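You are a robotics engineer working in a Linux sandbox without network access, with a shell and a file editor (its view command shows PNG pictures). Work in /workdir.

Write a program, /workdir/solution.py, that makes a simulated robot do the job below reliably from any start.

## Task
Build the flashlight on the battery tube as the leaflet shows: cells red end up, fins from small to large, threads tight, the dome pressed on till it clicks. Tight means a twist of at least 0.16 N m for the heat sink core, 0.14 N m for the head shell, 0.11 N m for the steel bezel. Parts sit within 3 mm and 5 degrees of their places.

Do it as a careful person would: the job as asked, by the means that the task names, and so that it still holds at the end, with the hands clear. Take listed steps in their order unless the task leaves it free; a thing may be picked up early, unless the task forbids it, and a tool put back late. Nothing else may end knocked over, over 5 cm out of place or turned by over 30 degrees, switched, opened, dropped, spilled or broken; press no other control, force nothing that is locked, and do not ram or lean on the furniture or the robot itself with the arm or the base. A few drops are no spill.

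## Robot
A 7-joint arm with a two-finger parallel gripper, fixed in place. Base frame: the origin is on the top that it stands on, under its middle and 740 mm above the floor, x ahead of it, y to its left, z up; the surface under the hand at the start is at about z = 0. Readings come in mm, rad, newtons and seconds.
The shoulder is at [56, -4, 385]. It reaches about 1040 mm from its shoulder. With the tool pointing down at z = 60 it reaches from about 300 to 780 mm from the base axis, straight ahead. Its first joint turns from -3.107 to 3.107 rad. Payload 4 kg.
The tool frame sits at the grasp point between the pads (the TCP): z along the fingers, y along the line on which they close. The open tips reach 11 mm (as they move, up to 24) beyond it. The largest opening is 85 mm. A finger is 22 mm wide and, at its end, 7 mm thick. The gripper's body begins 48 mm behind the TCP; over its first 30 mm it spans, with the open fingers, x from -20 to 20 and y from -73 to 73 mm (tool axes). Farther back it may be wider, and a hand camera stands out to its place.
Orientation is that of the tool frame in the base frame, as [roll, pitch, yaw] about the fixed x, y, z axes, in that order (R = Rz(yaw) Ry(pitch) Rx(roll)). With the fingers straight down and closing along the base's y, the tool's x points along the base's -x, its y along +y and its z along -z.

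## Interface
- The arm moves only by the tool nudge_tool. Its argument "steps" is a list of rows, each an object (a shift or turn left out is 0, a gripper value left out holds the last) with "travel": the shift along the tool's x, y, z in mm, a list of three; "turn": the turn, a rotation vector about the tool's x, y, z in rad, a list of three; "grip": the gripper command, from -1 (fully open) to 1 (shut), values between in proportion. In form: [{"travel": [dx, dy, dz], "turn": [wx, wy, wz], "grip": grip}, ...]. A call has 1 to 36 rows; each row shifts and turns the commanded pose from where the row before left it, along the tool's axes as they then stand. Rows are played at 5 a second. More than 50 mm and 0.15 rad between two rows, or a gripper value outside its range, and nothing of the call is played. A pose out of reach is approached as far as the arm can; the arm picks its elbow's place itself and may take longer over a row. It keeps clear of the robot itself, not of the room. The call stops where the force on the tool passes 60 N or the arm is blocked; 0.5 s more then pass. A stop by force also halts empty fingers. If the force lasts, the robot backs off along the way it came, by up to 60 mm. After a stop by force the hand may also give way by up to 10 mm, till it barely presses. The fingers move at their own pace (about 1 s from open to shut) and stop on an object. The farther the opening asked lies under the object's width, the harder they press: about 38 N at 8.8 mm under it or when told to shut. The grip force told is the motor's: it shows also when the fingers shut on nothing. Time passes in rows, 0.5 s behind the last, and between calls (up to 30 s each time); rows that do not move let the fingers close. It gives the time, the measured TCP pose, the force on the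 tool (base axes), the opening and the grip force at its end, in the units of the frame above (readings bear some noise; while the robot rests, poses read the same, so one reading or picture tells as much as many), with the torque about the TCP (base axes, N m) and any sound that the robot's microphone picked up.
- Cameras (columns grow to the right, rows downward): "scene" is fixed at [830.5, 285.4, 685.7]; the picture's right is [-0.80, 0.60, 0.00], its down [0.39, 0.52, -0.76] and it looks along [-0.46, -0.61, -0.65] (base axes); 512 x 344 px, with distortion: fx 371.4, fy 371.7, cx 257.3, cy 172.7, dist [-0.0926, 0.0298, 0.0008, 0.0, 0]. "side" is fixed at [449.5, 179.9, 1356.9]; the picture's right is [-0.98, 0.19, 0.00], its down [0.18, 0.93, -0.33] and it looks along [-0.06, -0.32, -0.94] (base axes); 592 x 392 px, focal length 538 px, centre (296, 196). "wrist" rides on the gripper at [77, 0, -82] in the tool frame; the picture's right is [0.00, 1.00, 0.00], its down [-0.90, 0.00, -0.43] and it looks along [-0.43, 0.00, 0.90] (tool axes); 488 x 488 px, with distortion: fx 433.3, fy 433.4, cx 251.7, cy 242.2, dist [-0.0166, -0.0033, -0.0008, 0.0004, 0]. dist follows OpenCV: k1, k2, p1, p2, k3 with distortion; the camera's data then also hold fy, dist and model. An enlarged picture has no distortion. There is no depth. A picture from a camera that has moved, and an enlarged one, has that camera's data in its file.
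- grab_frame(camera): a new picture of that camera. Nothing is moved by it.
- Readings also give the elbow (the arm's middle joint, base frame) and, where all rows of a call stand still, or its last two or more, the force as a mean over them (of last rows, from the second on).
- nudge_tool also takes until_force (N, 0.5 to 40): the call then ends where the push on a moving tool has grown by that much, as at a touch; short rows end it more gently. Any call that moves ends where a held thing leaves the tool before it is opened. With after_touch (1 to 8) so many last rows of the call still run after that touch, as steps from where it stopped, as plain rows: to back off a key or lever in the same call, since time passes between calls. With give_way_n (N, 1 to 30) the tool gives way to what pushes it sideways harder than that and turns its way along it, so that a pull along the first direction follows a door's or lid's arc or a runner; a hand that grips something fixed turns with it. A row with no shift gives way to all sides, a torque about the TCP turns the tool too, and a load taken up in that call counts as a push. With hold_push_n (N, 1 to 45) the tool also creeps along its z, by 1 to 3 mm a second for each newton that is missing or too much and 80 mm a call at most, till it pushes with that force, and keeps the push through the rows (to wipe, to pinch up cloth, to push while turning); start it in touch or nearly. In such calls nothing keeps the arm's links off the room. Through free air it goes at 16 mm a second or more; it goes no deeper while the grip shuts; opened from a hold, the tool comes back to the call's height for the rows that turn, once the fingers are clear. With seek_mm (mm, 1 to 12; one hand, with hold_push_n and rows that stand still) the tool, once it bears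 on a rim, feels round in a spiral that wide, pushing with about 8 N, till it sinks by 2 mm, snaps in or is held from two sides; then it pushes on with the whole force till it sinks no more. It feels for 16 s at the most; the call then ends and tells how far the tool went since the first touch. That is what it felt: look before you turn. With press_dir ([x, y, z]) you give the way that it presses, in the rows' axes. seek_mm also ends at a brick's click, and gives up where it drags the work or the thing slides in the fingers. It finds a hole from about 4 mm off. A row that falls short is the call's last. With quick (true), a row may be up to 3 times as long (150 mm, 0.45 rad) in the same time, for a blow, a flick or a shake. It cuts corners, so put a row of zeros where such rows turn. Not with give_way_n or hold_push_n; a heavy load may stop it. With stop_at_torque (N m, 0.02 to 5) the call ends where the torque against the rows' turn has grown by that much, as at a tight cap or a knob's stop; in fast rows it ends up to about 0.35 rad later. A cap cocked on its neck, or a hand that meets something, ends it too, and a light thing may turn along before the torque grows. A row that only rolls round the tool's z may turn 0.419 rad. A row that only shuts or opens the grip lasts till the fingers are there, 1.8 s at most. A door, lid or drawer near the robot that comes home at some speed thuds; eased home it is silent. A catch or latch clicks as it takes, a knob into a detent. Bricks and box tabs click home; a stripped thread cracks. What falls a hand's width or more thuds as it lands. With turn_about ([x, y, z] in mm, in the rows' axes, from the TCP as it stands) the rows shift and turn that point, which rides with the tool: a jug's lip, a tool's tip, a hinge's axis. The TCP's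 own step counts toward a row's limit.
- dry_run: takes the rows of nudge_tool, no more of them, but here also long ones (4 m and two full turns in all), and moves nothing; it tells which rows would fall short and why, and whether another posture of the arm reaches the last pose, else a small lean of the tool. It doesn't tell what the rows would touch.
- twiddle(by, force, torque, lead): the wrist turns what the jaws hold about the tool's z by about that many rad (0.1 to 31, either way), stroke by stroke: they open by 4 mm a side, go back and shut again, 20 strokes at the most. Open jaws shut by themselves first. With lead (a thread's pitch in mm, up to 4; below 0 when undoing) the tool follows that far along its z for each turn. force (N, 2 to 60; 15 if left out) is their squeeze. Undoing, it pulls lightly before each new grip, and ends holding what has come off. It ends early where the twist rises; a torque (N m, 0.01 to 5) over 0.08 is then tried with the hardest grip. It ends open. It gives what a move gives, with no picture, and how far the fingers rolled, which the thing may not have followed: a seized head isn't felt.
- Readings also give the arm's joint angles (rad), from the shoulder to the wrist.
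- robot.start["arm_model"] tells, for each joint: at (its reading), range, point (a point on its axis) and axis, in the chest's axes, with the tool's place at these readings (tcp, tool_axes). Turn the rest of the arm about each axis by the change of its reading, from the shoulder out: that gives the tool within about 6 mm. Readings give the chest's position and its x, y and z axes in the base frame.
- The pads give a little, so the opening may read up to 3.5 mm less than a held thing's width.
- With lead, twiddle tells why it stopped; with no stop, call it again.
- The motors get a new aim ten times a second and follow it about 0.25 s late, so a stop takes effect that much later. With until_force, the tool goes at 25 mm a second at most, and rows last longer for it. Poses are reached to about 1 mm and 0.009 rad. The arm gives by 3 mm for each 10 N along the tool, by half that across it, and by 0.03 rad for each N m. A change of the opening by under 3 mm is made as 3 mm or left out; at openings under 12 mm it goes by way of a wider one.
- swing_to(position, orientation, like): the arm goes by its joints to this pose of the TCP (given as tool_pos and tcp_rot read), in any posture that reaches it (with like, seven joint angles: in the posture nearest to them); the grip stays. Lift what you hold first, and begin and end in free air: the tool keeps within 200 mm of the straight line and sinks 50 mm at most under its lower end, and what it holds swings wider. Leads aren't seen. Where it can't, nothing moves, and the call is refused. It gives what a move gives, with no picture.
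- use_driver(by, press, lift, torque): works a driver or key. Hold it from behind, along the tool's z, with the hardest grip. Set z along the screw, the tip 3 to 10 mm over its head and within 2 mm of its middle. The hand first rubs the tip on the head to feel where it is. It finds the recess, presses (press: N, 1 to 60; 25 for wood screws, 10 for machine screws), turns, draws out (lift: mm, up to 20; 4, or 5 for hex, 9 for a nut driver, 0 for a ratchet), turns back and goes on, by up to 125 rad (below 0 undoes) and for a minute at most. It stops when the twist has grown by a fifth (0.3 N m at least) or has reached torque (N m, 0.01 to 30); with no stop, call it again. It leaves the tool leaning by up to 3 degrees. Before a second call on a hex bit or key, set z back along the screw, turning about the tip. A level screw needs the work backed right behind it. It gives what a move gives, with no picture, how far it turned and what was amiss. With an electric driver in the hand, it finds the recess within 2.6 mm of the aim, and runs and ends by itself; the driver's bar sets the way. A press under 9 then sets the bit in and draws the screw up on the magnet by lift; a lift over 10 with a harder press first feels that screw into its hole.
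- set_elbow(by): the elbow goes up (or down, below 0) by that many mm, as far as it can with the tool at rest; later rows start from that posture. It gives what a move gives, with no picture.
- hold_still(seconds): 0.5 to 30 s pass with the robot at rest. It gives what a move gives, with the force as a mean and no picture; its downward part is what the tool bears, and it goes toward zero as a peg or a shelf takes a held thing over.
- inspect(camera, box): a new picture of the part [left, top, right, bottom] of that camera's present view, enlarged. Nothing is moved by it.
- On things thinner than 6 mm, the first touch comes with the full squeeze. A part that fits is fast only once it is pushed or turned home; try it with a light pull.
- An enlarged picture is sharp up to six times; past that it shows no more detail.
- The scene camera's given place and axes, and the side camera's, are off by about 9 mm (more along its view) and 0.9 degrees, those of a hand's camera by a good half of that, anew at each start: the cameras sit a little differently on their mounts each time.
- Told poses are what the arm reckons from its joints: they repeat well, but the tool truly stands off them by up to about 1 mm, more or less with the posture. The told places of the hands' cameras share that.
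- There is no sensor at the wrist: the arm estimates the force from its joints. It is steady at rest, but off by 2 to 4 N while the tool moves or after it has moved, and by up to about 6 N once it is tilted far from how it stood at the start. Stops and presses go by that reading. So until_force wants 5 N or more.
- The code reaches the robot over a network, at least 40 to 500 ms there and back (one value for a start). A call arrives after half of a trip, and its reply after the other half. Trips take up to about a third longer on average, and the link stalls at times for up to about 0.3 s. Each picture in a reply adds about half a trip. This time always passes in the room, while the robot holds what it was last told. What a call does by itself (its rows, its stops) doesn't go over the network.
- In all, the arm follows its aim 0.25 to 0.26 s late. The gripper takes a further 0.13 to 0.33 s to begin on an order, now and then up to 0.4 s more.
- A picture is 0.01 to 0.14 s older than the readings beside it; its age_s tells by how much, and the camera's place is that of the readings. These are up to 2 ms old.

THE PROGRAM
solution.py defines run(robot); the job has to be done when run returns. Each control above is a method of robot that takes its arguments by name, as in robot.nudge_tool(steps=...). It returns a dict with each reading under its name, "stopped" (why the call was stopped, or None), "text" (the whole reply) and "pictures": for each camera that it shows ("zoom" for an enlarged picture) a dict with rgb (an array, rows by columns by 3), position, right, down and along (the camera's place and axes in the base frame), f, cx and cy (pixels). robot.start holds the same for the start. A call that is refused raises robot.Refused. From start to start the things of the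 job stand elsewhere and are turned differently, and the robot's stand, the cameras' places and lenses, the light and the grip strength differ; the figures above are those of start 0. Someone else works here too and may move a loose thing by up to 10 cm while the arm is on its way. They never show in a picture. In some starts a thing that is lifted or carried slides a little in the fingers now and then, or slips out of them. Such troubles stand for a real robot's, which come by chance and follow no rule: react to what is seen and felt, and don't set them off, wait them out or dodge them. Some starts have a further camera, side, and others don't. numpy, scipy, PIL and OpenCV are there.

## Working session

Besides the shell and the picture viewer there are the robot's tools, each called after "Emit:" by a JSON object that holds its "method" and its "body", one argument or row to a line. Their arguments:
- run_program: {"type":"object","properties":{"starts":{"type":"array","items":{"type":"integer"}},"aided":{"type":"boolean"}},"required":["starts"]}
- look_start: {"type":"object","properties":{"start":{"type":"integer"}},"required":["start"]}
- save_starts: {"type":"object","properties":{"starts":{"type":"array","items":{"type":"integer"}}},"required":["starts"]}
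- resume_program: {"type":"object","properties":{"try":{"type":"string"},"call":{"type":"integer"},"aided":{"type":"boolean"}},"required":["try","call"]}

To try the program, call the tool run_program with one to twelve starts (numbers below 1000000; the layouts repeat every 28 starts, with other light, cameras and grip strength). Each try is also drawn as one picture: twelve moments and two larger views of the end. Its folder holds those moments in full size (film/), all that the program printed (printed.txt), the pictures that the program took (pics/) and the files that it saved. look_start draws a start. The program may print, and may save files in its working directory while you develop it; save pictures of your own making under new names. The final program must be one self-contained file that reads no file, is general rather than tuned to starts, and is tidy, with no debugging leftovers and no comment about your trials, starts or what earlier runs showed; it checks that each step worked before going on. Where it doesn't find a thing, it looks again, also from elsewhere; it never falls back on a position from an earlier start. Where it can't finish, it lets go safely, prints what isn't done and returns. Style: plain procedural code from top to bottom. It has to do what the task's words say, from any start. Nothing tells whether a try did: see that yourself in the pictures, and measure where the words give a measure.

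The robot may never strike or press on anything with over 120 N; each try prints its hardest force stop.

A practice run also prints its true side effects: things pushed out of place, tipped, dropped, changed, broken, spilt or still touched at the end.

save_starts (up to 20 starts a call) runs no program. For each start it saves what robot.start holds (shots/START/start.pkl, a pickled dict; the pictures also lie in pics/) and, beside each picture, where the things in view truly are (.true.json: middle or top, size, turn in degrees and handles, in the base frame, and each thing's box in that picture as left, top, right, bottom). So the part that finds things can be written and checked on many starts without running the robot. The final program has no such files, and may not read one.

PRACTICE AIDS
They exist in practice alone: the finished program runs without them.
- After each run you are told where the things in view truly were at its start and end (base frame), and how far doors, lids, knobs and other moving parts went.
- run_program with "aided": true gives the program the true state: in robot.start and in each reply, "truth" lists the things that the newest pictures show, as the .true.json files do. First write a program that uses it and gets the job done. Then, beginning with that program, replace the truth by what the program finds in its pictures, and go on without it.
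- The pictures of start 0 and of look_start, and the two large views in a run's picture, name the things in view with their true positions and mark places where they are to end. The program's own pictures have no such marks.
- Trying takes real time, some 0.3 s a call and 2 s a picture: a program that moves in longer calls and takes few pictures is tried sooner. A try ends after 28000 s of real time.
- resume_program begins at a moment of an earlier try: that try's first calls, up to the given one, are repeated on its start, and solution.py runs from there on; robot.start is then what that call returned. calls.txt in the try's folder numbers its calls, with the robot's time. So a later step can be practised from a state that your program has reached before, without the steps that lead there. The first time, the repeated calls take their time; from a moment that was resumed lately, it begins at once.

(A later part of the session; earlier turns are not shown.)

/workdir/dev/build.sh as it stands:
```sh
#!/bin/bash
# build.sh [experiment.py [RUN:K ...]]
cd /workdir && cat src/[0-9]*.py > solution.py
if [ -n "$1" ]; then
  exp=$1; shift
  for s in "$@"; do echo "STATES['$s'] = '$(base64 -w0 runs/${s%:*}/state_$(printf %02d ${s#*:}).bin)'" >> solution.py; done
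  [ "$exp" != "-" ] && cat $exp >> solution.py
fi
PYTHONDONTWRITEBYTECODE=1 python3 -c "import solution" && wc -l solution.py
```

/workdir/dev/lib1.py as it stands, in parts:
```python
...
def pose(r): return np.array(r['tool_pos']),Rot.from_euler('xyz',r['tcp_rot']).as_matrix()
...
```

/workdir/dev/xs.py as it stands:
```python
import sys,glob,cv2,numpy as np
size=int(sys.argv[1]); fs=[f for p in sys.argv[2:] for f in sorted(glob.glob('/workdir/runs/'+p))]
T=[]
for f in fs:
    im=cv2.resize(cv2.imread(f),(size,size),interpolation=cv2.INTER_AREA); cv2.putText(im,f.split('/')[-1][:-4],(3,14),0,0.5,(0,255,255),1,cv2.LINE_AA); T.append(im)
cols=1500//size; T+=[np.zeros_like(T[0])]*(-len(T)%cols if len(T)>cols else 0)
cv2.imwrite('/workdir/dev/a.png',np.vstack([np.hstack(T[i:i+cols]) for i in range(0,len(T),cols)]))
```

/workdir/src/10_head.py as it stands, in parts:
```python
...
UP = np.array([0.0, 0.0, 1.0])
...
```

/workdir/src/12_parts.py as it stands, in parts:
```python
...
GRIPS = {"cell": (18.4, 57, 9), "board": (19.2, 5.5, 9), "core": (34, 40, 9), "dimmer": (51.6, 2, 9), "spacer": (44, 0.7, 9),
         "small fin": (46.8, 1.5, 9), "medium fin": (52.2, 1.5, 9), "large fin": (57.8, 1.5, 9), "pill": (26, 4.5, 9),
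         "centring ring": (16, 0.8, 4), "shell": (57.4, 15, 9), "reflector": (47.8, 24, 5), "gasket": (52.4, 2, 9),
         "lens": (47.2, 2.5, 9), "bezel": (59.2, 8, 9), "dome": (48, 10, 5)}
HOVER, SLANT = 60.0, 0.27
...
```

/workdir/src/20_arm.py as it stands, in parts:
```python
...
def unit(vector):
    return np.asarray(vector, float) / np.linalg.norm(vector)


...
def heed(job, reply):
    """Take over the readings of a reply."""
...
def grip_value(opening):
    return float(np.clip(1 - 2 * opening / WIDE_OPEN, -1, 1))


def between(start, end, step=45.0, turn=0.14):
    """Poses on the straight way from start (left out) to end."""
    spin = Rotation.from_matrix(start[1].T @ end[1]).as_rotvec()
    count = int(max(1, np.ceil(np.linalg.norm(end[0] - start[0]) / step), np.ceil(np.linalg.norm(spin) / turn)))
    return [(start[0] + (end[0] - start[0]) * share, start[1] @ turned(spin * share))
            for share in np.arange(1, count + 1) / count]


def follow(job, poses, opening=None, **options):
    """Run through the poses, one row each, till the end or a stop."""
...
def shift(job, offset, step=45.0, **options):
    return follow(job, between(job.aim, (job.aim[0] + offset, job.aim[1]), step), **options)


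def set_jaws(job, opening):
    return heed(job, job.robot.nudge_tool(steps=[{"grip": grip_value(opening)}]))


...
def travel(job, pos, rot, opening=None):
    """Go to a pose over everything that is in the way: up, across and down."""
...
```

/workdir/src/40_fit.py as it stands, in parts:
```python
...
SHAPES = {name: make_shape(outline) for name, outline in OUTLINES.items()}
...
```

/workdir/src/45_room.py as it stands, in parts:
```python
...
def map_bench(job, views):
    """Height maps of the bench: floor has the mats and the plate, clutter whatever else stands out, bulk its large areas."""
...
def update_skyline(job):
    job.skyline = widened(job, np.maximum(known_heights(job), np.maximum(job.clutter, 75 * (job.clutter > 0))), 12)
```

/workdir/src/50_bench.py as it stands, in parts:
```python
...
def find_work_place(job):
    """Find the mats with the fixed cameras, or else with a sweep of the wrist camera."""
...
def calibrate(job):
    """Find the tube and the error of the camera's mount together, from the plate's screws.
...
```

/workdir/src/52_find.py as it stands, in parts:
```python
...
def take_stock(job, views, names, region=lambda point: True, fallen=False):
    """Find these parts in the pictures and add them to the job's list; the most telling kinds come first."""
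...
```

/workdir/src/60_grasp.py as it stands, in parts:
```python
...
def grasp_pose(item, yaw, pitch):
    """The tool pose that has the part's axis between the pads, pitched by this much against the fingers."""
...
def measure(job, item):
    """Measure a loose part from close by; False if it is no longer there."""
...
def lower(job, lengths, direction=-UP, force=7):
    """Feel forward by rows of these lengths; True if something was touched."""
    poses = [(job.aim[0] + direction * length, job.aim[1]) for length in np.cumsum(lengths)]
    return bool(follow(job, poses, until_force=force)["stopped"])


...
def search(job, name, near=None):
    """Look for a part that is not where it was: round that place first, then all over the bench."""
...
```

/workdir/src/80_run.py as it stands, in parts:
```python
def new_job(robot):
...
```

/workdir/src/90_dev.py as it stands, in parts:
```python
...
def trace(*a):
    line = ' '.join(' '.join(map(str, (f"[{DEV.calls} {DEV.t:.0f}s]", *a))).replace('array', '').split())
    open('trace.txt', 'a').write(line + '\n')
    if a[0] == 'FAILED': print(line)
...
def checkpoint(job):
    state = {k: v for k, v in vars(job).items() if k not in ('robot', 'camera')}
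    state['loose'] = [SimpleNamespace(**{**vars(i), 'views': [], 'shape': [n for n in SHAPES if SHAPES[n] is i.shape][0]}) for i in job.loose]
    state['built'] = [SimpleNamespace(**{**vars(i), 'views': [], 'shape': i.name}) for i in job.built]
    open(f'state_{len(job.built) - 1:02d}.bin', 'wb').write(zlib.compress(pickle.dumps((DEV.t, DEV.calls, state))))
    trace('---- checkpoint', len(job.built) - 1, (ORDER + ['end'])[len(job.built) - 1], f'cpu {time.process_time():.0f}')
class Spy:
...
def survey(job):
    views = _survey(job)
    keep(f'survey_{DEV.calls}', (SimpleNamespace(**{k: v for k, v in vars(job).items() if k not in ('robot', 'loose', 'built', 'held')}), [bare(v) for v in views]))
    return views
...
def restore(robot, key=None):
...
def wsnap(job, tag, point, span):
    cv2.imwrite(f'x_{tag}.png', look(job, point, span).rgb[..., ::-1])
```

Emit:
{"method": "run_program", "body": {
  "starts": [14]
}}

```text
start 14: the program ran to its end; ended at 73 s after 50 calls; force stops 0; side effects: none; picture: runs/022_start14/film.png
truly, at the start (base frame, mm): yellow cell middle [433.0, -271.0, 33.0], turned 2.0 degrees; yellow cell middle [403.0, -330.0, 38.0], turned -143.0 degrees; yellow cell middle [348.0, -248.0, 33.0], turned 25.0 degrees; driver board middle [367.0, -89.0, 7.0], turned -137.0 degrees; dimmer ring middle [551.0, -258.0, 11.0], turned -172.0 degrees; spacer ring middle [706.0, -154.0, 17.0], turned -172.0 degrees; small copper fin middle [634.0, -246.0, 18.0], turned -172.0 degrees; spacer ring middle [717.0, -235.0, 17.0], turned -172.0 degrees; medium copper fin middle [645.0, -328.0, 18.0], turned -172.0 degrees; spacer ring middle [729.0, -316.0, 17.0], turned -172.0 degrees; large copper fin middle [622.0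, -165.0, 18.0], turned -172.0 degrees; led pill middle [352.0, -11.0, 7.0], turned -2.0 degrees; reflector middle [-42.0, -231.0, 16.0], turned 125.0 degrees; glow gasket middle [185.0, -233.0, 15.0], turned -180.0 degrees; domed lens middle [185.0, -151.0, 19.0], turned -180.0 degrees; heat sink core middle [562.0, -339.0, 42.0], turned -172.0 degrees
truly, at the end (base frame, mm): yellow cell middle [433.0, -271.0, 33.0], turned 2.0 degrees; yellow cell middle [403.0, -330.0, 38.0], turned -143.0 degrees; yellow cell middle [348.0, -248.0, 33.0], turned 25.0 degrees; driver board middle [367.0, -89.0, 7.0], turned -137.0 degrees; dimmer ring middle [551.0, -258.0, 11.0], turned -172.0 degrees; spacer ring middle [706.0, -154.0, 17.0], turned -172.0 degrees; small copper fin middle [634.0, -246.0, 18.0], turned -172.0 degrees; spacer ring middle [717.0, -235.0, 17.0], turned -172.0 degrees; medium copper fin middle [645.0, -328.0, 18.0], turned -172.0 degrees; spacer ring middle [729.0, -316.0, 17.0], turned -172.0 degrees; large copper fin middle [622.0, -165.0, 18.0], turned -172.0 degrees; led pill middle [352.0, -11.0, 7.0], turned -2.0 degrees; centring ring middle [268.0, -233.0, 17.0], turned -180.0 degrees; reflector middle [-42.0, -231.0, 16.0], turned 125.0 degrees; glow gasket middle [178.0, -234.0, 15.0], turned -178.0 degrees; domed lens middle [184.0, -151.0, 19.0], turned -180.0 degrees
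```

```bash
cd /workdir && cat runs/022_start14/trace.txt; dev/py dev/xs.py 250 '022_start14/x_*.png'
```

```text
[3 9s] measure True (([ 184.87, -232.99, 11. ]), ([0., 0., 1.]))
[7 16s] closed [ 0.13 0.19 -0.12] 52.0 2.0 [-0.1, -1.1, 3.1]
[9 17s] 1 [-0.97 0.09 30.48] 51.6 2.0 [0.1, -0.4, 2.1] None
[11 19s] 2 [-0.07 0.19 60.28] 51.1 0.0 [-0.1, -1.3, 1.9] None
[13 25s] 51.1 0.0
[19 34s] measure True (([ 186. , -231.76, 11.72]), ([0.04, 0.05, 1. ]))
[23 40s] closed [-0.5 0.36 0.78] 52.4 7.3 [0.8, -1.2, 4.4]
[25 42s] ! nudge_tool stopped in row 3: the held thing left the tool; the commanded pose is now the measured one [] [-0.7, -0.9, 0.0]
[25 42s] 1 [-0.5 0.56 30.38] 49.6 0.0 [-0.7, -0.9, 0.0] stopped in row 3: the held thing left the tool; the commanded pose is now the measured one
[30 47s] measure True (([ 184.34, -231.54, 11. ]), ([0., 0., 1.]))
[34 54s] closed [-0.54 -0.16 0.48] 52.0 13.8 [-0.7, -2.4, 2.1]
[36 56s] ! nudge_tool stopped in row 3: the held thing left the tool; the commanded pose is now the measured one [] [-0.2, -2.2, 0.0]
[36 56s] 1 [-0.64 -0.36 30.28] 48.4 1.3 [-0.2, -2.2, 0.0] stopped in row 3: the held thing left the tool; the commanded pose is now the measured one
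[41 60s] measure True (([ 182.48, -232.25, 11.19]), ([-0.1 , 0.02, 0.99]))
[45 68s] closed [ 0.02 -0.45 0.58] 52.0 24.9 [-0.1, -2.4, -0.3]
[47 70s] ! nudge_tool stopped in row 3: the held thing left the tool; the commanded pose is now the measured one [] [0.1, -1.6, 2.1]
[47 70s] 1 [-0.08 -0.25 30.08] 45.2 0.0 [0.1, -1.6, 2.1] stopped in row 3: the held thing left the tool; the commanded pose is now the measured one
```

View /workdir/dev/a.png

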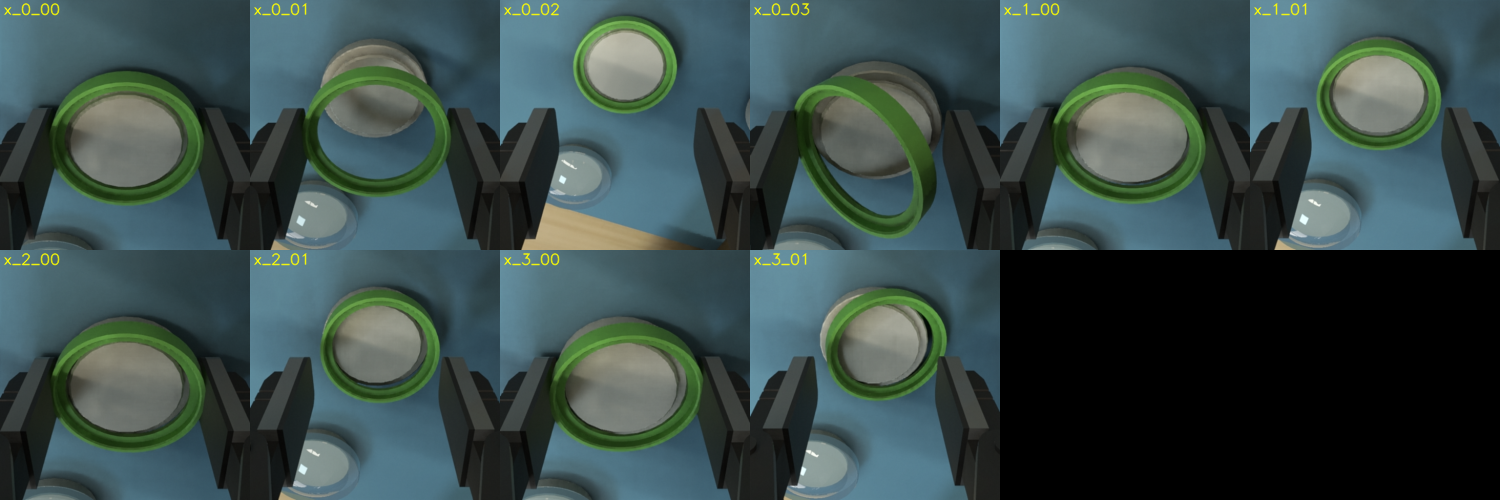

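```bash
cd /workdir && cat > exp/gasket.py <<'E'
def run(robot):
    job = restore(robot)
    try:
        item = [i for i in job.loose if i.name == 'gasket'][0]
        for k, (height, squeeze, final) in enumerate([(-4, 1.5, 0), (-4, 1.5, 36), (-4, 1.5, 42)]):
            GRIPS['gasket'] = (52.4, height, squeeze)
            pos, rot = grasp_pose(item, 2.88, 0)
            travel(job, pos + HOVER * UP, rot, 70)
            trace('measure', measure(job, item), item.pose)
            item.pose = (item.pose[0] * [1, 1, 0] + 11 * UP, UP)
            pos, rot = grasp_pose(item, 2.88, 0)
            follow(job, between(job.aim, (pos + 20 * UP, rot)))
            lower(job, [3] * 6); miss = pos - job.pos
            lower(job, [np.linalg.norm(miss) / 3] * 3, unit(miss), 8)
            r = set_jaws(job, 52.4 - squeeze); trace('closed', job.pos - pos, job.opening, r['grip_force'], r['force'])
            r = heed(job, job.robot.nudge_tool(steps=[{'travel': [0, 0, -18]}, {'grip': grip_value(final)}])); job.aim = (job.aim[0] + 18 * UP, job.aim[1])
            trace('shut', job.pos - pos, job.opening, r['grip_force'], r['force'], r['stopped'])
            wsnap(job, f'{k}_00', item.pose[0] + job.pos - pos, 90)
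            for step in range(1, 3):
                r = follow(job, [(job.aim[0] + 20 * UP, job.aim[1])] * 3)
                trace(step, job.pos - pos, job.opening, r['grip_force'], r['force'], r['stopped'])
                wsnap(job, f'{k}_{step:02d}', item.pose[0] + job.pos - pos, 90)
                if r['stopped']: break
            else:
                r = job.robot.hold_still(seconds=5); trace(r['gripper_width'], r['grip_force'])
                lower(job, [5] * 9 + [1] * 3)
                wsnap(job, f'{k}_03', item.pose[0], 90)
            set_jaws(job, 70); wsnap(job, f'{k}_04', item.pose[0], 90); shift(job, 60 * UP)
    except Exception:
        trace('FAILED', traceback.format_exc()[-400:])
E
dev/build.sh exp/gasket.py 018_start14:0
```

```text
1451 solution.py
```

Emit:
{"method": "run_program", "body": {
  "starts": [14]
}}

```text
start 14: the program ran to its end; ended at 90 s after 55 calls; force stops 0; side effects: none; picture: runs/023_start14/film.png
truly, at the start (base frame, mm): yellow cell middle [433.0, -271.0, 33.0], turned 2.0 degrees; yellow cell middle [403.0, -330.0, 38.0], turned -143.0 degrees; yellow cell middle [348.0, -248.0, 33.0], turned 25.0 degrees; driver board middle [367.0, -89.0, 7.0], turned -137.0 degrees; dimmer ring middle [551.0, -258.0, 11.0], turned -172.0 degrees; spacer ring middle [706.0, -154.0, 17.0], turned -172.0 degrees; small copper fin middle [634.0, -246.0, 18.0], turned -172.0 degrees; spacer ring middle [717.0, -235.0, 17.0], turned -172.0 degrees; medium copper fin middle [645.0, -328.0, 18.0], turned -172.0 degrees; spacer ring middle [729.0, -316.0, 17.0], turned -172.0 degrees; large copper fin middle [622.0, -165.0, 18.0], turned -172.0 degrees; led pill middle [352.0, -11.0, 7.0],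 turned -2.0 degrees; reflector middle [-42.0, -231.0, 16.0], turned 125.0 degrees; glow gasket middle [185.0, -233.0, 15.0], turned -180.0 degrees; domed lens middle [185.0, -151.0, 19.0], turned -180.0 degrees; heat sink core middle [562.0, -339.0, 42.0], turned -172.0 degrees
truly, at the end (base frame, mm): yellow cell middle [433.0, -271.0, 33.0], turned 2.0 degrees; yellow cell middle [403.0, -330.0, 38.0], turned -143.0 degrees; yellow cell middle [348.0, -248.0, 33.0], turned 25.0 degrees; driver board middle [367.0, -89.0, 7.0], turned -137.0 degrees; dimmer ring middle [551.0, -258.0, 11.0], turned -172.0 degrees; spacer ring middle [706.0, -154.0, 17.0], turned -172.0 degrees; small copper fin middle [634.0, -246.0, 18.0], turned -172.0 degrees; spacer ring middle [717.0, -235.0, 17.0], turned -172.0 degrees; medium copper fin middle [645.0, -328.0, 18.0], turned -172.0 degrees; spacer ring middle [729.0, -316.0, 17.0], turned -172.0 degrees; large copper fin middle [622.0, -165.0, 18.0], turned -172.0 degrees; led pill middle [352.0, -11.0, 7.0], turned -2.0 degrees; centring ring middle [267.0, -234.0, 17.0], turned -180.0 degrees; reflector middle [-42.0, -231.0, 16.0], turned 125.0 degrees; glow gasket middle [182.0, -234.0, 15.0], turned 178.0 degrees; domed lens middle [183.0, -152.0, 19.0], turned -180.0 degrees
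```

```bash
cd /workdir && cat runs/023_start14/trace.txt; dev/py dev/xs.py 250 '023_start14/x_*.png'
```

```text
[3 9s] measure True (([ 184.87, -233.01, 11. ]), ([0., 0., 1.]))
[7 16s] closed [0.63 0.01 0.38] 52.0 2.1 [-1.0, -1.2, 3.6]
[8 19s] shut [ 0.63 -0.59 18.18] 0.0 32.6 [-1.1, -1.5, 1.7] None
[10 21s] 1 [ 0.33 -0.29 38.08] 0.0 32.7 [0.0, -1.8, 1.5] None
[12 23s] 2 [ 0.43 -0.59 58.28] 0.0 33.1 [0.5, -0.7, 1.5] None
[14 29s] 0.0 33.2
[21 38s] measure True (([ 181.95, -234.68, 11. ]), ([0., 0., 1.]))
[25 44s] closed [-0.05 0.08 -0.42] 52.0 1.5 [-0.2, -1.8, 2.3]
[26 47s] shut [ 0.15 -0.02 17.88] 35.6 0.0 [0.3, -0.7, 3.0] None
[28 48s] 1 [-0.05 0.08 37.88] 36.0 0.1 [0.7, 0.2, 1.5] None
[30 50s] 2 [ 0.15 -0.02 57.88] 36.0 0.0 [1.1, -1.6, 0.0] None
[32 56s] 36.0 0.1
[39 65s] measure True (([ 182.25, -235.11, 11. ]), ([0., 0., 1.]))
[43 71s] closed [ 0.95 -0.09 0.28] 52.0 3.1 [-0.8, -1.4, 0.4]
[44 73s] shut [ 0.65 0.11 17.68] 41.6 0.1 [-0.5, -1.9, -0.6] None
[46 75s] 1 [ 0.55 0.11 37.78] 41.6 0.0 [-0.9, -1.0, 1.0] None
[48 77s] 2 [ 0.65 0.01 57.78] 41.6 0.0 [-0.2, -2.7, 1.4] None
[50 83s] 41.6 0.0
```

View /workdir/dev/a.png

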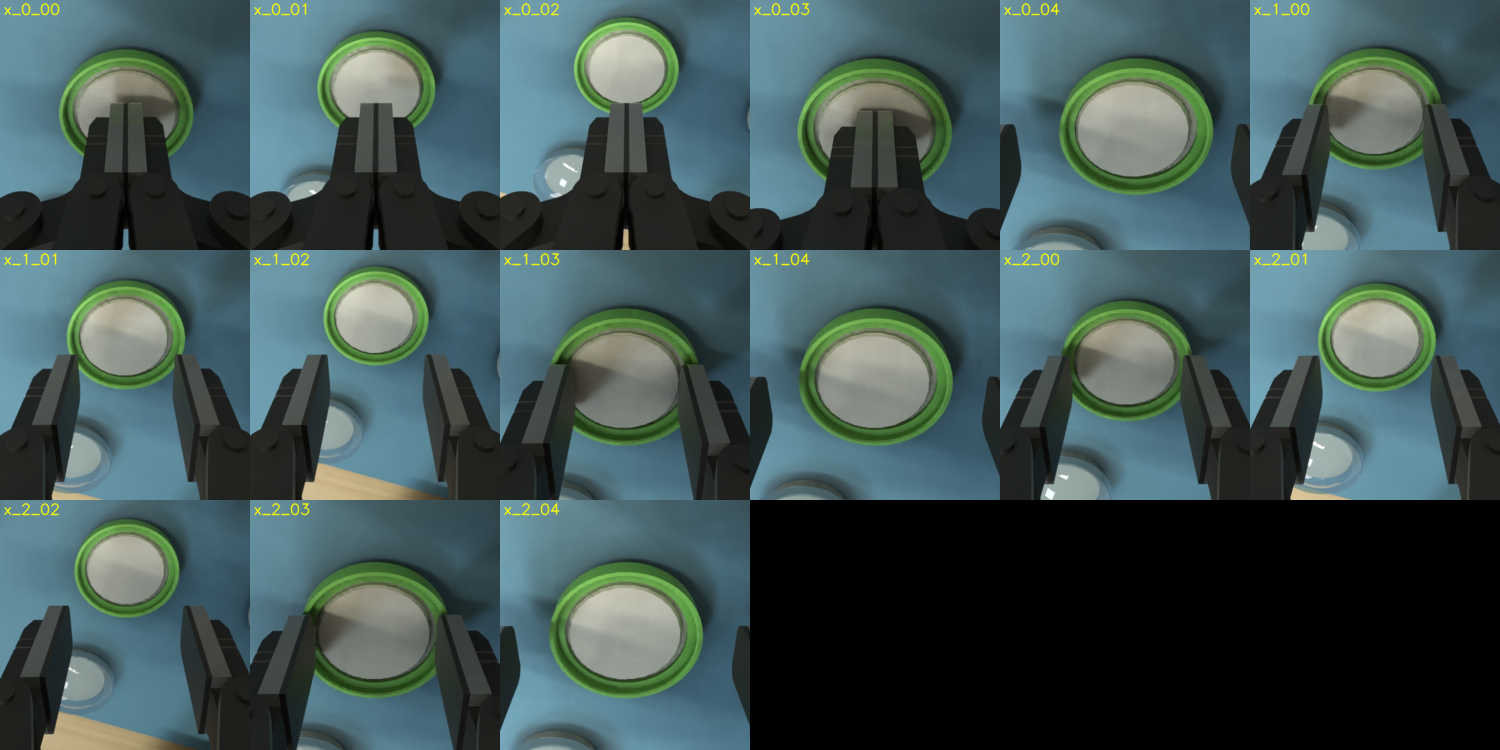

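```bash
cd /workdir && cat > exp/gasket.py <<'E'
def run(robot):
    job = restore(robot)
    try:
        item = [i for i in job.loose if i.name == 'gasket'][0]
        for k, (final, extra) in enumerate([(0, 0), (0, 1), (0, 0)]):
            pos, rot = grasp_pose(item, 2.88, 0)
            travel(job, pos + HOVER * UP, rot, 70)
            trace('measure', measure(job, item), item.pose)
            c = item.pose[0] * [1, 1, 0]
            set_jaws(job, 13)
            pos = c + rot[:, 1] * 24 + (16.2 + 24.2) * UP
            follow(job, between(job.aim, (pos + 15 * UP, rot)))
            lower(job, [2] * 4); miss = (pos - job.pos) * [1, 1, 0]
            shift(job, miss - 2 * UP)
            touched = lower(job, [0.5] * 20, force=5)
            if extra: shift(job, -extra * UP)
            r = heed(job, job.robot.hold_still(seconds=0.5)); trace('touch', touched, job.pos - pos, r['force'])
            r = set_jaws(job, final); trace('closed', job.pos - pos, job.opening, r['grip_force'], r['force'], r['stopped'])
            wsnap(job, f'{k}_00', item.pose[0], 90)
            for step in range(1, 4):
                r = follow(job, [(job.aim[0] + (4 if step < 3 else 25) * UP, job.aim[1])] * 3)
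                trace(step, job.pos - pos, job.opening, r['grip_force'], r['force'], r['stopped'])
                wsnap(job, f'{k}_{step:02d}', item.pose[0] + job.pos - pos, 90)
                if r['stopped']: break
            else:
                r = job.robot.hold_still(seconds=5); trace(r['gripper_width'], r['grip_force'])
                lower(job, [5] * 5 + [1] * 9)
                wsnap(job, f'{k}_04', item.pose[0], 90)
            set_jaws(job, 13); shift(job, 60 * UP)
    except Exception:
        trace('FAILED', traceback.format_exc()[-400:])
E
dev/build.sh exp/gasket.py 018_start14:0
```

```text
1452 solution.py
```

Emit:
{"method": "run_program", "body": {
  "starts": [14]
}}

```text
start 14: the program ran to its end; ended at 120 s after 68 calls; force stops 0; side effects: none; picture: runs/024_start14/film.png
truly, at the start (base frame, mm): yellow cell middle [433.0, -271.0, 33.0], turned 2.0 degrees; yellow cell middle [403.0, -330.0, 38.0], turned -143.0 degrees; yellow cell middle [348.0, -248.0, 33.0], turned 25.0 degrees; driver board middle [367.0, -89.0, 7.0], turned -137.0 degrees; dimmer ring middle [551.0, -258.0, 11.0], turned -172.0 degrees; spacer ring middle [706.0, -154.0, 17.0], turned -172.0 degrees; small copper fin middle [634.0, -246.0, 18.0], turned -172.0 degrees; spacer ring middle [717.0, -235.0, 17.0], turned -172.0 degrees; medium copper fin middle [645.0, -328.0, 18.0], turned -172.0 degrees; spacer ring middle [729.0, -316.0, 17.0], turned -172.0 degrees; large copper fin middle [622.0, -165.0, 18.0], turned -172.0 degrees; led pill middle [352.0, -11.0, 7.0], turned -2.0 degrees; reflector middle [-42.0, -231.0, 16.0], turned 125.0 degrees; glow gasket middle [185.0, -233.0, 15.0], turned -180.0 degrees; domed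 lens middle [185.0, -151.0, 19.0], turned -180.0 degrees; heat sink core middle [562.0, -339.0, 42.0], turned -172.0 degrees
truly, at the end (base frame, mm): yellow cell middle [433.0, -271.0, 33.0], turned 2.0 degrees; yellow cell middle [403.0, -330.0, 38.0], turned -143.0 degrees; yellow cell middle [348.0, -248.0, 33.0], turned 25.0 degrees; driver board middle [367.0, -89.0, 7.0], turned -137.0 degrees; dimmer ring middle [551.0, -258.0, 11.0], turned -172.0 degrees; spacer ring middle [706.0, -154.0, 17.0], turned -172.0 degrees; small copper fin middle [634.0, -246.0, 18.0], turned -172.0 degrees; spacer ring middle [717.0, -235.0, 17.0], turned -172.0 degrees; medium copper fin middle [645.0, -328.0, 18.0], turned -172.0 degrees; spacer ring middle [729.0, -316.0, 17.0], turned -172.0 degrees; large copper fin middle [622.0, -165.0, 18.0], turned -172.0 degrees; led pill middle [352.0, -11.0, 7.0], turned -2.0 degrees; reflector middle [-42.0, -231.0, 16.0], turned 125.0 degrees; glow gasket middle [183.0, -234.0, 16.0], turned -175.0 degrees; domed lens middle [185.0, -151.0, 19.0], turned -180.0 degrees; heat sink core middle [562.0, -339.0, 42.0], turned -172.0 degrees
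```

```bash
cd /workdir && cat runs/024_start14/trace.txt; dev/py dev/xs.py 250 '024_start14/x_*.png'
```

```text
[3 9s] measure True (([ 184.81, -233. , 11. ]), ([0., 0., 1.]))
[9 20s] touch True [-0.4 -0.03 0.5 ] [-0.4, -1.2, 3.1]
[10 22s] ! nudge_tool stopped in row 1: the held thing left the tool; the commanded pose is now the measured one [] [-0.7, -1.4, 2.4]
[10 22s] closed [-0.4 -0.03 0.5 ] 0.0 29.1 [-0.7, -1.4, 2.4] stopped in row 1: the held thing left the tool; the commanded pose is now the measured one
[12 24s] 1 [-0.1 -0.03 4.5 ] 0.0 29.8 [-0.7, -1.3, 2.3] None
[14 26s] 2 [-0.4 0.27 8.5 ] 0.0 29.7 [-0.4, -1.0, 0.7] None
[16 28s] 3 [-0.3 -0.03 33.4 ] 0.0 29.5 [-0.3, -2.2, 2.8] None
[18 34s] 0.0 29.3
[25 44s] measure True (([ 181.86, -233.56, 11.13]), ([-0.14, -0.05, 0.99]))
[32 57s] touch True [-0.14 -0.29 0.2 ] [1.5, -0.3, 3.4]
[33 58s] closed [-0.24 -0.19 -0.4 ] 0.0 32.5 [1.0, 0.3, 1.6] None
[35 60s] 1 [-0.04 -0.29 2.8 ] 0.0 32.9 [0.8, -0.1, -0.4] None
[37 62s] 2 [-0.14 -0.29 7.3 ] 0.0 32.5 [0.5, -0.5, -0.6] None
[39 64s] 3 [-0.44 0.21 32.3 ] 0.0 33.0 [0.4, -1.2, 1.0] None
[41 70s] 0.0 33.2
[49 86s] measure True (([ 182.43, -233.39, 11.55]), ([-0.14, -0.04, 0.99]))
[55 99s] touch True [-0.2 0.82 0.87] [-0.4, -2.3, 2.3]
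[56 101s] closed [-0.3 1.22 1.67] 0.0 31.6 [-1.8, -1.9, 4.4] None
[58 103s] 1 [0. 0.22 4.67] 0.0 31.6 [-1.6, -1.4, 0.6] None
[60 104s] 2 [0.2 0.42 8.57] 0.0 31.6 [-1.0, -2.1, 0.0] None
[62 106s] 3 [ 0. 0.62 34.17] 0.0 31.8 [-1.3, -2.2, 0.4] None
[64 113s] 0.0 31.7
```

View /workdir/dev/a.png

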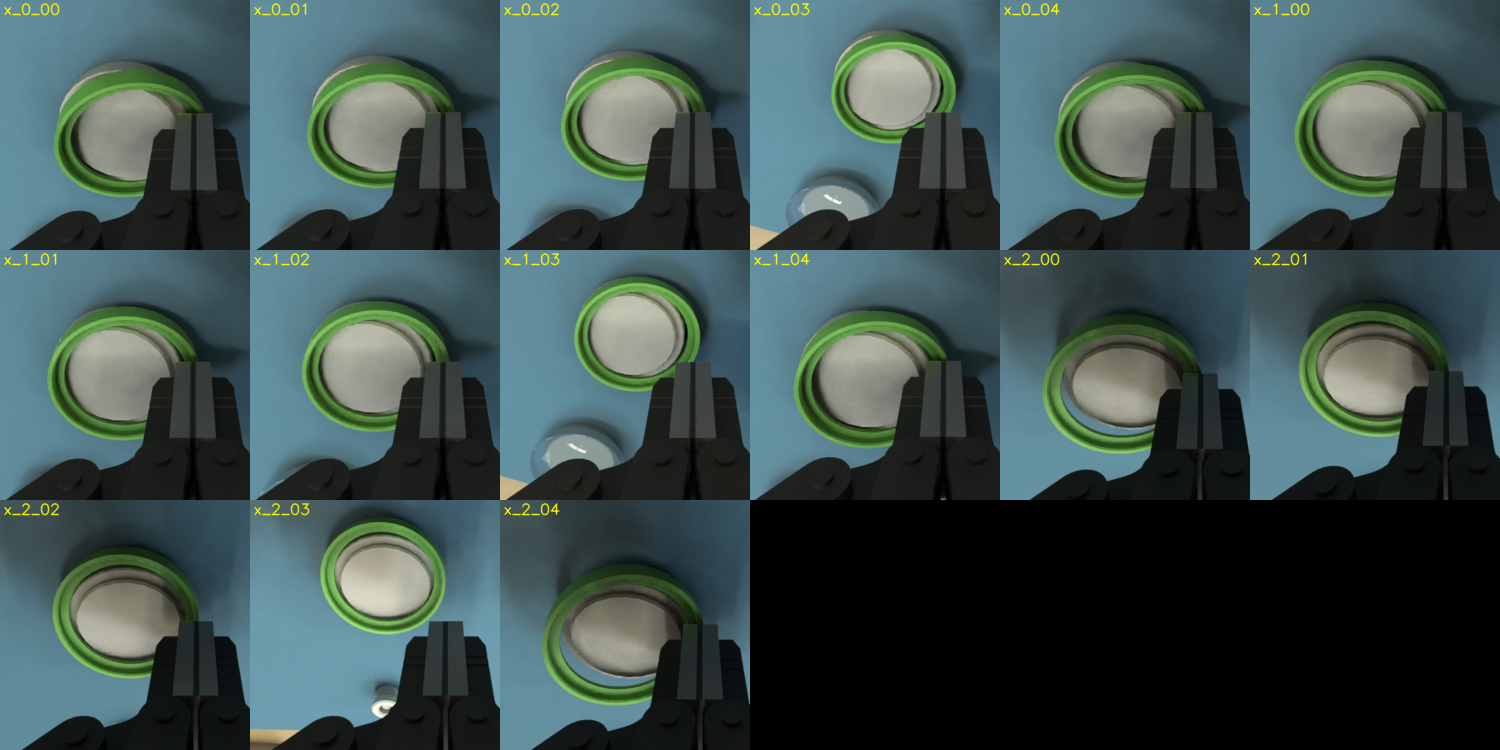

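```bash
cd /workdir && cat > exp/gasket.py <<'E'
def run(robot):
    job = new_job(Spy(robot))
    try:
        shift(job, 90 * UP); find_work_place(job); calibrate(job)
        job.built.append(SimpleNamespace(name="tube", shape=SHAPES["tube"], pose=(job.tube, UP)))
        views = survey(job); map_bench(job, views); take_stock(job, views, ['gasket', 'lens']); update_skyline(job); checkpoint(job)
        item = [i for i in job.loose if i.name == 'gasket'][0]
        def over(height):
            GRIPS['gasket'] = (52.4, height, 1)
            pos, rot = grasp_pose(item, 2.88, 0)
            travel(job, pos + HOVER * UP, rot, 70)
            ok = measure(job, item); trace('measure', ok, item.pose)
            if not ok:
                near = item.pose[0]; job.loose.remove(item); search(job, 'gasket', near); new = [i for i in job.loose if i.name == 'gasket'][0]
                item.pose = new.pose; item.views = []; job.loose.remove(new); job.loose.append(item); return over(height)
            item.views = []
            return grasp_pose(item, 2.88, 0)
        def down(pos, rot):
            follow(job, between(job.aim, (pos + 20 * UP, rot)))
            lower(job, [3] * 6); miss = pos - job.pos
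            lower(job, [np.linalg.norm(miss) / 3] * 3, unit(miss), 8)
        def lifts(k, pos):
            for step in range(1, 4):
                r = follow(job, [(job.aim[0] + (4 if step < 2 else 15) * UP, job.aim[1])] * 3)
                trace(step, job.pos - pos, job.opening, r['grip_force'], r['force'], r['stopped'])
                wsnap(job, f'{k}_{step:02d}', item.pose[0] + job.pos - pos, 90)
                if r['stopped']: break
            else:
                r = job.robot.hold_still(seconds=5); trace(r['gripper_width'], r['grip_force'])
                lower(job, [5] * 5 + [1] * 9)
                wsnap(job, f'{k}_04', item.pose[0], 90)
        pos, rot = over(-4); down(pos, rot)
        r = set_jaws(job, 51); trace('closed', job.pos - pos, job.opening, r['grip_force'], r['force'])
        away = unit((item.pose[0] - [i for i in job.loose if i.name == 'lens'][0].pose[0]) * [1, 1, 0])
        p = job.aim[0]
        r = follow(job, [(p + 4 * UP, rot)] * 3 + [(p + 14 * UP + 12 * away, rot), (p + 12 * UP + 55 * away, rot), (p + 1 * UP + 58 * away, rot)])
        trace('moved', job.pos - pos, job.opening, r['grip_force'], r['force'], r['stopped'])
        item.pose = (item.pose[0] + 58 * away - 5 * UP, UP); wsnap(job, '0_00', item.pose[0], 130)
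        set_jaws(job, 70); shift(job, 60 * UP)
        for k, squeeze in ((1, 3), (2, 9), (3, 52)):
            pos, rot = over(1.2); down(pos, rot)
            r = set_jaws(job, 52.4 - squeeze); trace('closed', squeeze, job.pos - pos, job.opening, r['grip_force'], r['force'])
            wsnap(job, f'{k}_00', item.pose[0], 90); lifts(k, pos)
            set_jaws(job, 70); shift(job, 60 * UP)
        pos, rot = over(1); set_jaws(job, 16)
        pos = item.pose[0] + rot[:, 1] * 22.5 + (1.2 + 24.2) * UP; down(pos, rot)
        r = set_jaws(job, 0); trace('wall', job.pos - pos, job.opening, r['grip_force'], r['force'])
        wsnap(job, '4_00', item.pose[0], 90); lifts(4, pos)
        set_jaws(job, 16); shift(job, 60 * UP)
    except Exception:
        trace('FAILED', traceback.format_exc()[-400:])
E
dev/build.sh exp/gasket.py
```

```text
1471 solution.py
```

Emit:
{"method": "run_program", "body": {
  "starts": [0]
}}

```text
start 0: the program ran to its end; ended at 213 s after 145 calls; force stops 0; side effects: none; picture: runs/025_start0/film.png
truly, at the start (base frame, mm): yellow cell middle [406.0, -414.0, 38.0], turned -177.0 degrees; yellow cell middle [358.0, -417.0, 38.0], turned -137.0 degrees; yellow cell middle [270.0, -89.0, 33.0], turned -133.0 degrees; driver board middle [635.0, -105.0, 7.0], turned 36.0 degrees; dimmer ring middle [444.0, -323.0, 9.0], turned -33.0 degrees; spacer ring middle [669.0, -257.0, 17.0], turned 179.0 degrees; small copper fin middle [584.0, -337.0, 18.0], turned 179.0 degrees; spacer ring middle [668.0, -339.0, 17.0], turned 179.0 degrees; medium copper fin middle [583.0, -419.0, 18.0], turned 179.0 degrees; spacer ring middle [667.0, -421.0, 17.0], turned 179.0 degrees; large copper fin middle [585.0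, -255.0, 18.0], turned 179.0 degrees; led pill middle [367.0, -155.0, 7.0], turned 94.0 degrees; reflector middle [30.0, -422.0, 22.0], turned 156.0 degrees; glow gasket middle [135.0, -333.0, 15.0], turned -180.0 degrees; domed lens middle [135.0, -251.0, 19.0], turned -180.0 degrees; heat sink core middle [503.0, -205.0, 25.0], turned 106.0 degrees
truly, at the end (base frame, mm): yellow cell middle [406.0, -414.0, 38.0], turned -177.0 degrees; yellow cell middle [358.0, -417.0, 38.0], turned -137.0 degrees; yellow cell middle [270.0, -89.0, 33.0], turned -133.0 degrees; driver board middle [635.0, -105.0, 7.0], turned 36.0 degrees; dimmer ring middle [444.0, -323.0, 9.0], turned -33.0 degrees; spacer ring middle [669.0, -257.0, 17.0], turned 179.0 degrees; small copper fin middle [584.0, -337.0, 18.0], turned 179.0 degrees; spacer ring middle [668.0, -339.0, 17.0], turned 179.0 degrees; medium copper fin middle [583.0, -419.0, 18.0], turned 179.0 degrees; spacer ring middle [667.0, -421.0, 17.0], turned 179.0 degrees; large copper fin middle [585.0, -255.0, 18.0], turned 179.0 degrees; led pill middle [367.0, -155.0, 7.0], turned 94.0 degrees; reflector middle [11.0, -425.0, 22.0], turned 156.0 degrees; glow gasket middle [65.0, -343.0, 10.0], turned -165.0 degrees; domed lens middle [117.0, -254.0, 19.0], turned 180.0 degrees; heat sink core middle [503.0, -205.0, 25.0], turned 106.0 degrees
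```

```bash
cd /workdir && cat runs/025_start0/trace.txt; dev/py dev/xs.py 250 '025_start0/x_*.png'
```

```text
[33 64s] calibrate [ 3.69 1.16 -5.13 -0.01 -0. 0. 349.83 -272.4 0. -0.29 0.21 -0.17 0. 0. 0. -0.31 0.28 0.24 -0.03 0.63 0.01] 10 84 0.2944668209667327 2.075357665529907
[53 96s] ---- checkpoint 0 cell cpu 5
[56 104s] measure True (([ 134.96, -332.52, 11. ]), ([0., 0., 1.]))
[60 109s] closed [-0.46 -0.48 -0.22] 52.0 1.8 [0.2, 0.6, 0.8]
[61 111s] moved [-57.66 0.12 6.38] 52.0 3.0 [1.7, 0.2, 11.7] None
[66 115s] measure True (([ 82.11, -339.27, 6. ]), ([0., 0., 1.]))
[70 121s] closed 3 [ 6.79 -0.63 8.48] 52.0 8.6 [11.5, 0.8, 14.0]
[72 122s] 1 [ 1.69 -0.83 8.88] 50.3 2.4 [3.9, -1.2, 6.4] None
[74 123s] 2 [-0.11 0.37 22.08] 49.6 0.1 [0.7, 0.6, 0.4] None
[76 124s] 3 [ 0.19 0.27 37.08] 49.6 0.1 [-0.3, -1.1, -0.4] None
[78 130s] 49.6 0.0
[84 136s] measure True (([ 81.57, -338.76, 6. ]), ([0., 0., 1.]))
[88 142s] closed 9 [10.23 -0.74 8.68] 46.8 13.7 [17.3, 3.8, 27.2]
[90 144s] 1 [ 7.53 -1.04 9.28] 45.6 9.4 [14.0, 1.3, 17.9] None
[92 145s] 2 [-0.07 -0.04 16.88] 43.2 0.0 [-0.3, -1.7, 0.4] None
[94 146s] 3 [-0.47 0.36 31.58] 43.2 0.0 [0.6, -0.8, -1.0] None
[96 152s] 43.2 0.0
[102 157s] measure True (([ 79.38, -339.47, 6. ]), ([0., 0., 1.]))
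[106 163s] closed 52 [ 9.12 -3.43 12.18] 0.0 28.8 [14.6, 1.0, 34.0]
[108 165s] 1 [ 8.62 -3.53 12.18] 0.0 29.0 [14.2, -0.3, 26.0] None
[110 166s] 2 [-0.08 0.17 16.28] 0.0 28.6 [0.7, -1.4, -0.1] None
[112 167s] 3 [ 0.22 0.07 31.48] 0.0 28.6 [0.5, -0.8, -0.7] None
[114 173s] 0.0 28.6
[120 178s] measure False (([ 79.38, -339.47, 6. ]), ([0., 0., 1.]))
[128 191s] measure True (([ 65.42, -342.12, 6. ]), ([0., 0., 1.]))
[133 198s] wall [-0.58 0.59 0.3 ] 7.7 37.3 [1.3, -0.4, -1.3]
[135 199s] 1 [-0.58 0.19 4.1 ] 7.7 37.5 [1.1, -0.4, -0.7] None
[137 201s] 2 [-0.58 -0.31 19.3 ] 7.7 37.8 [-0.3, -2.1, 0.0] None
[139 202s] 3 [-0.58 0.39 34. ] 7.7 38.3 [0.5, -0.5, -0.5] None
[141 208s] 7.7 38.1
```

View /workdir/dev/a.png

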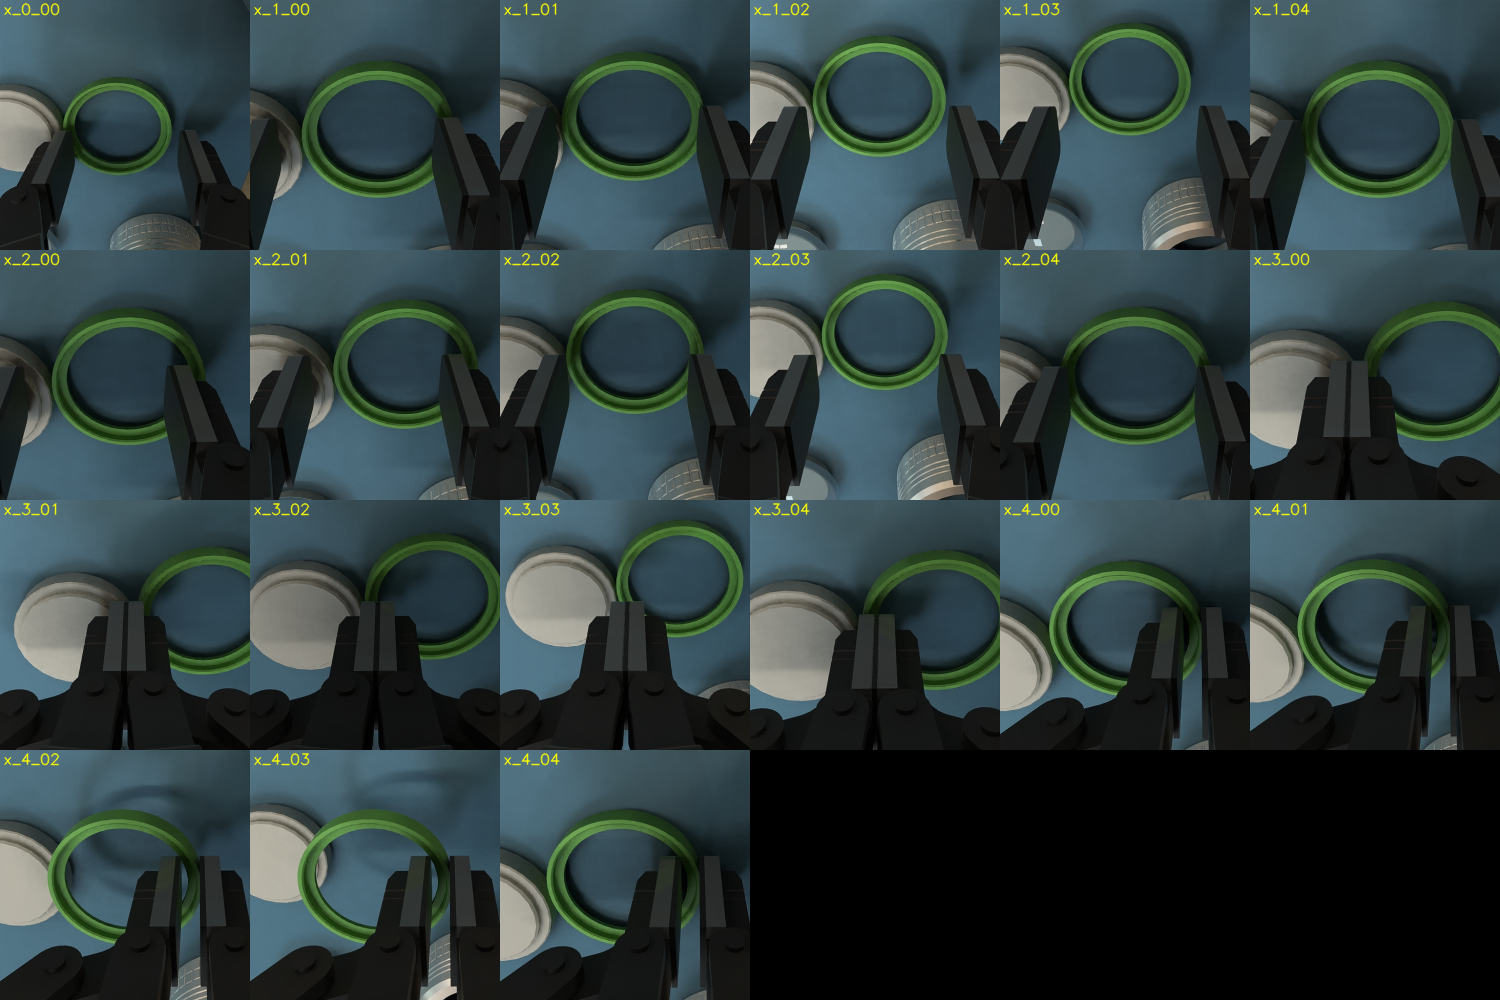

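```bash
cd /workdir && dev/py dev/fits.py -s375 -r 018_start14 485 494 516 536
```

```text
(no output)
```

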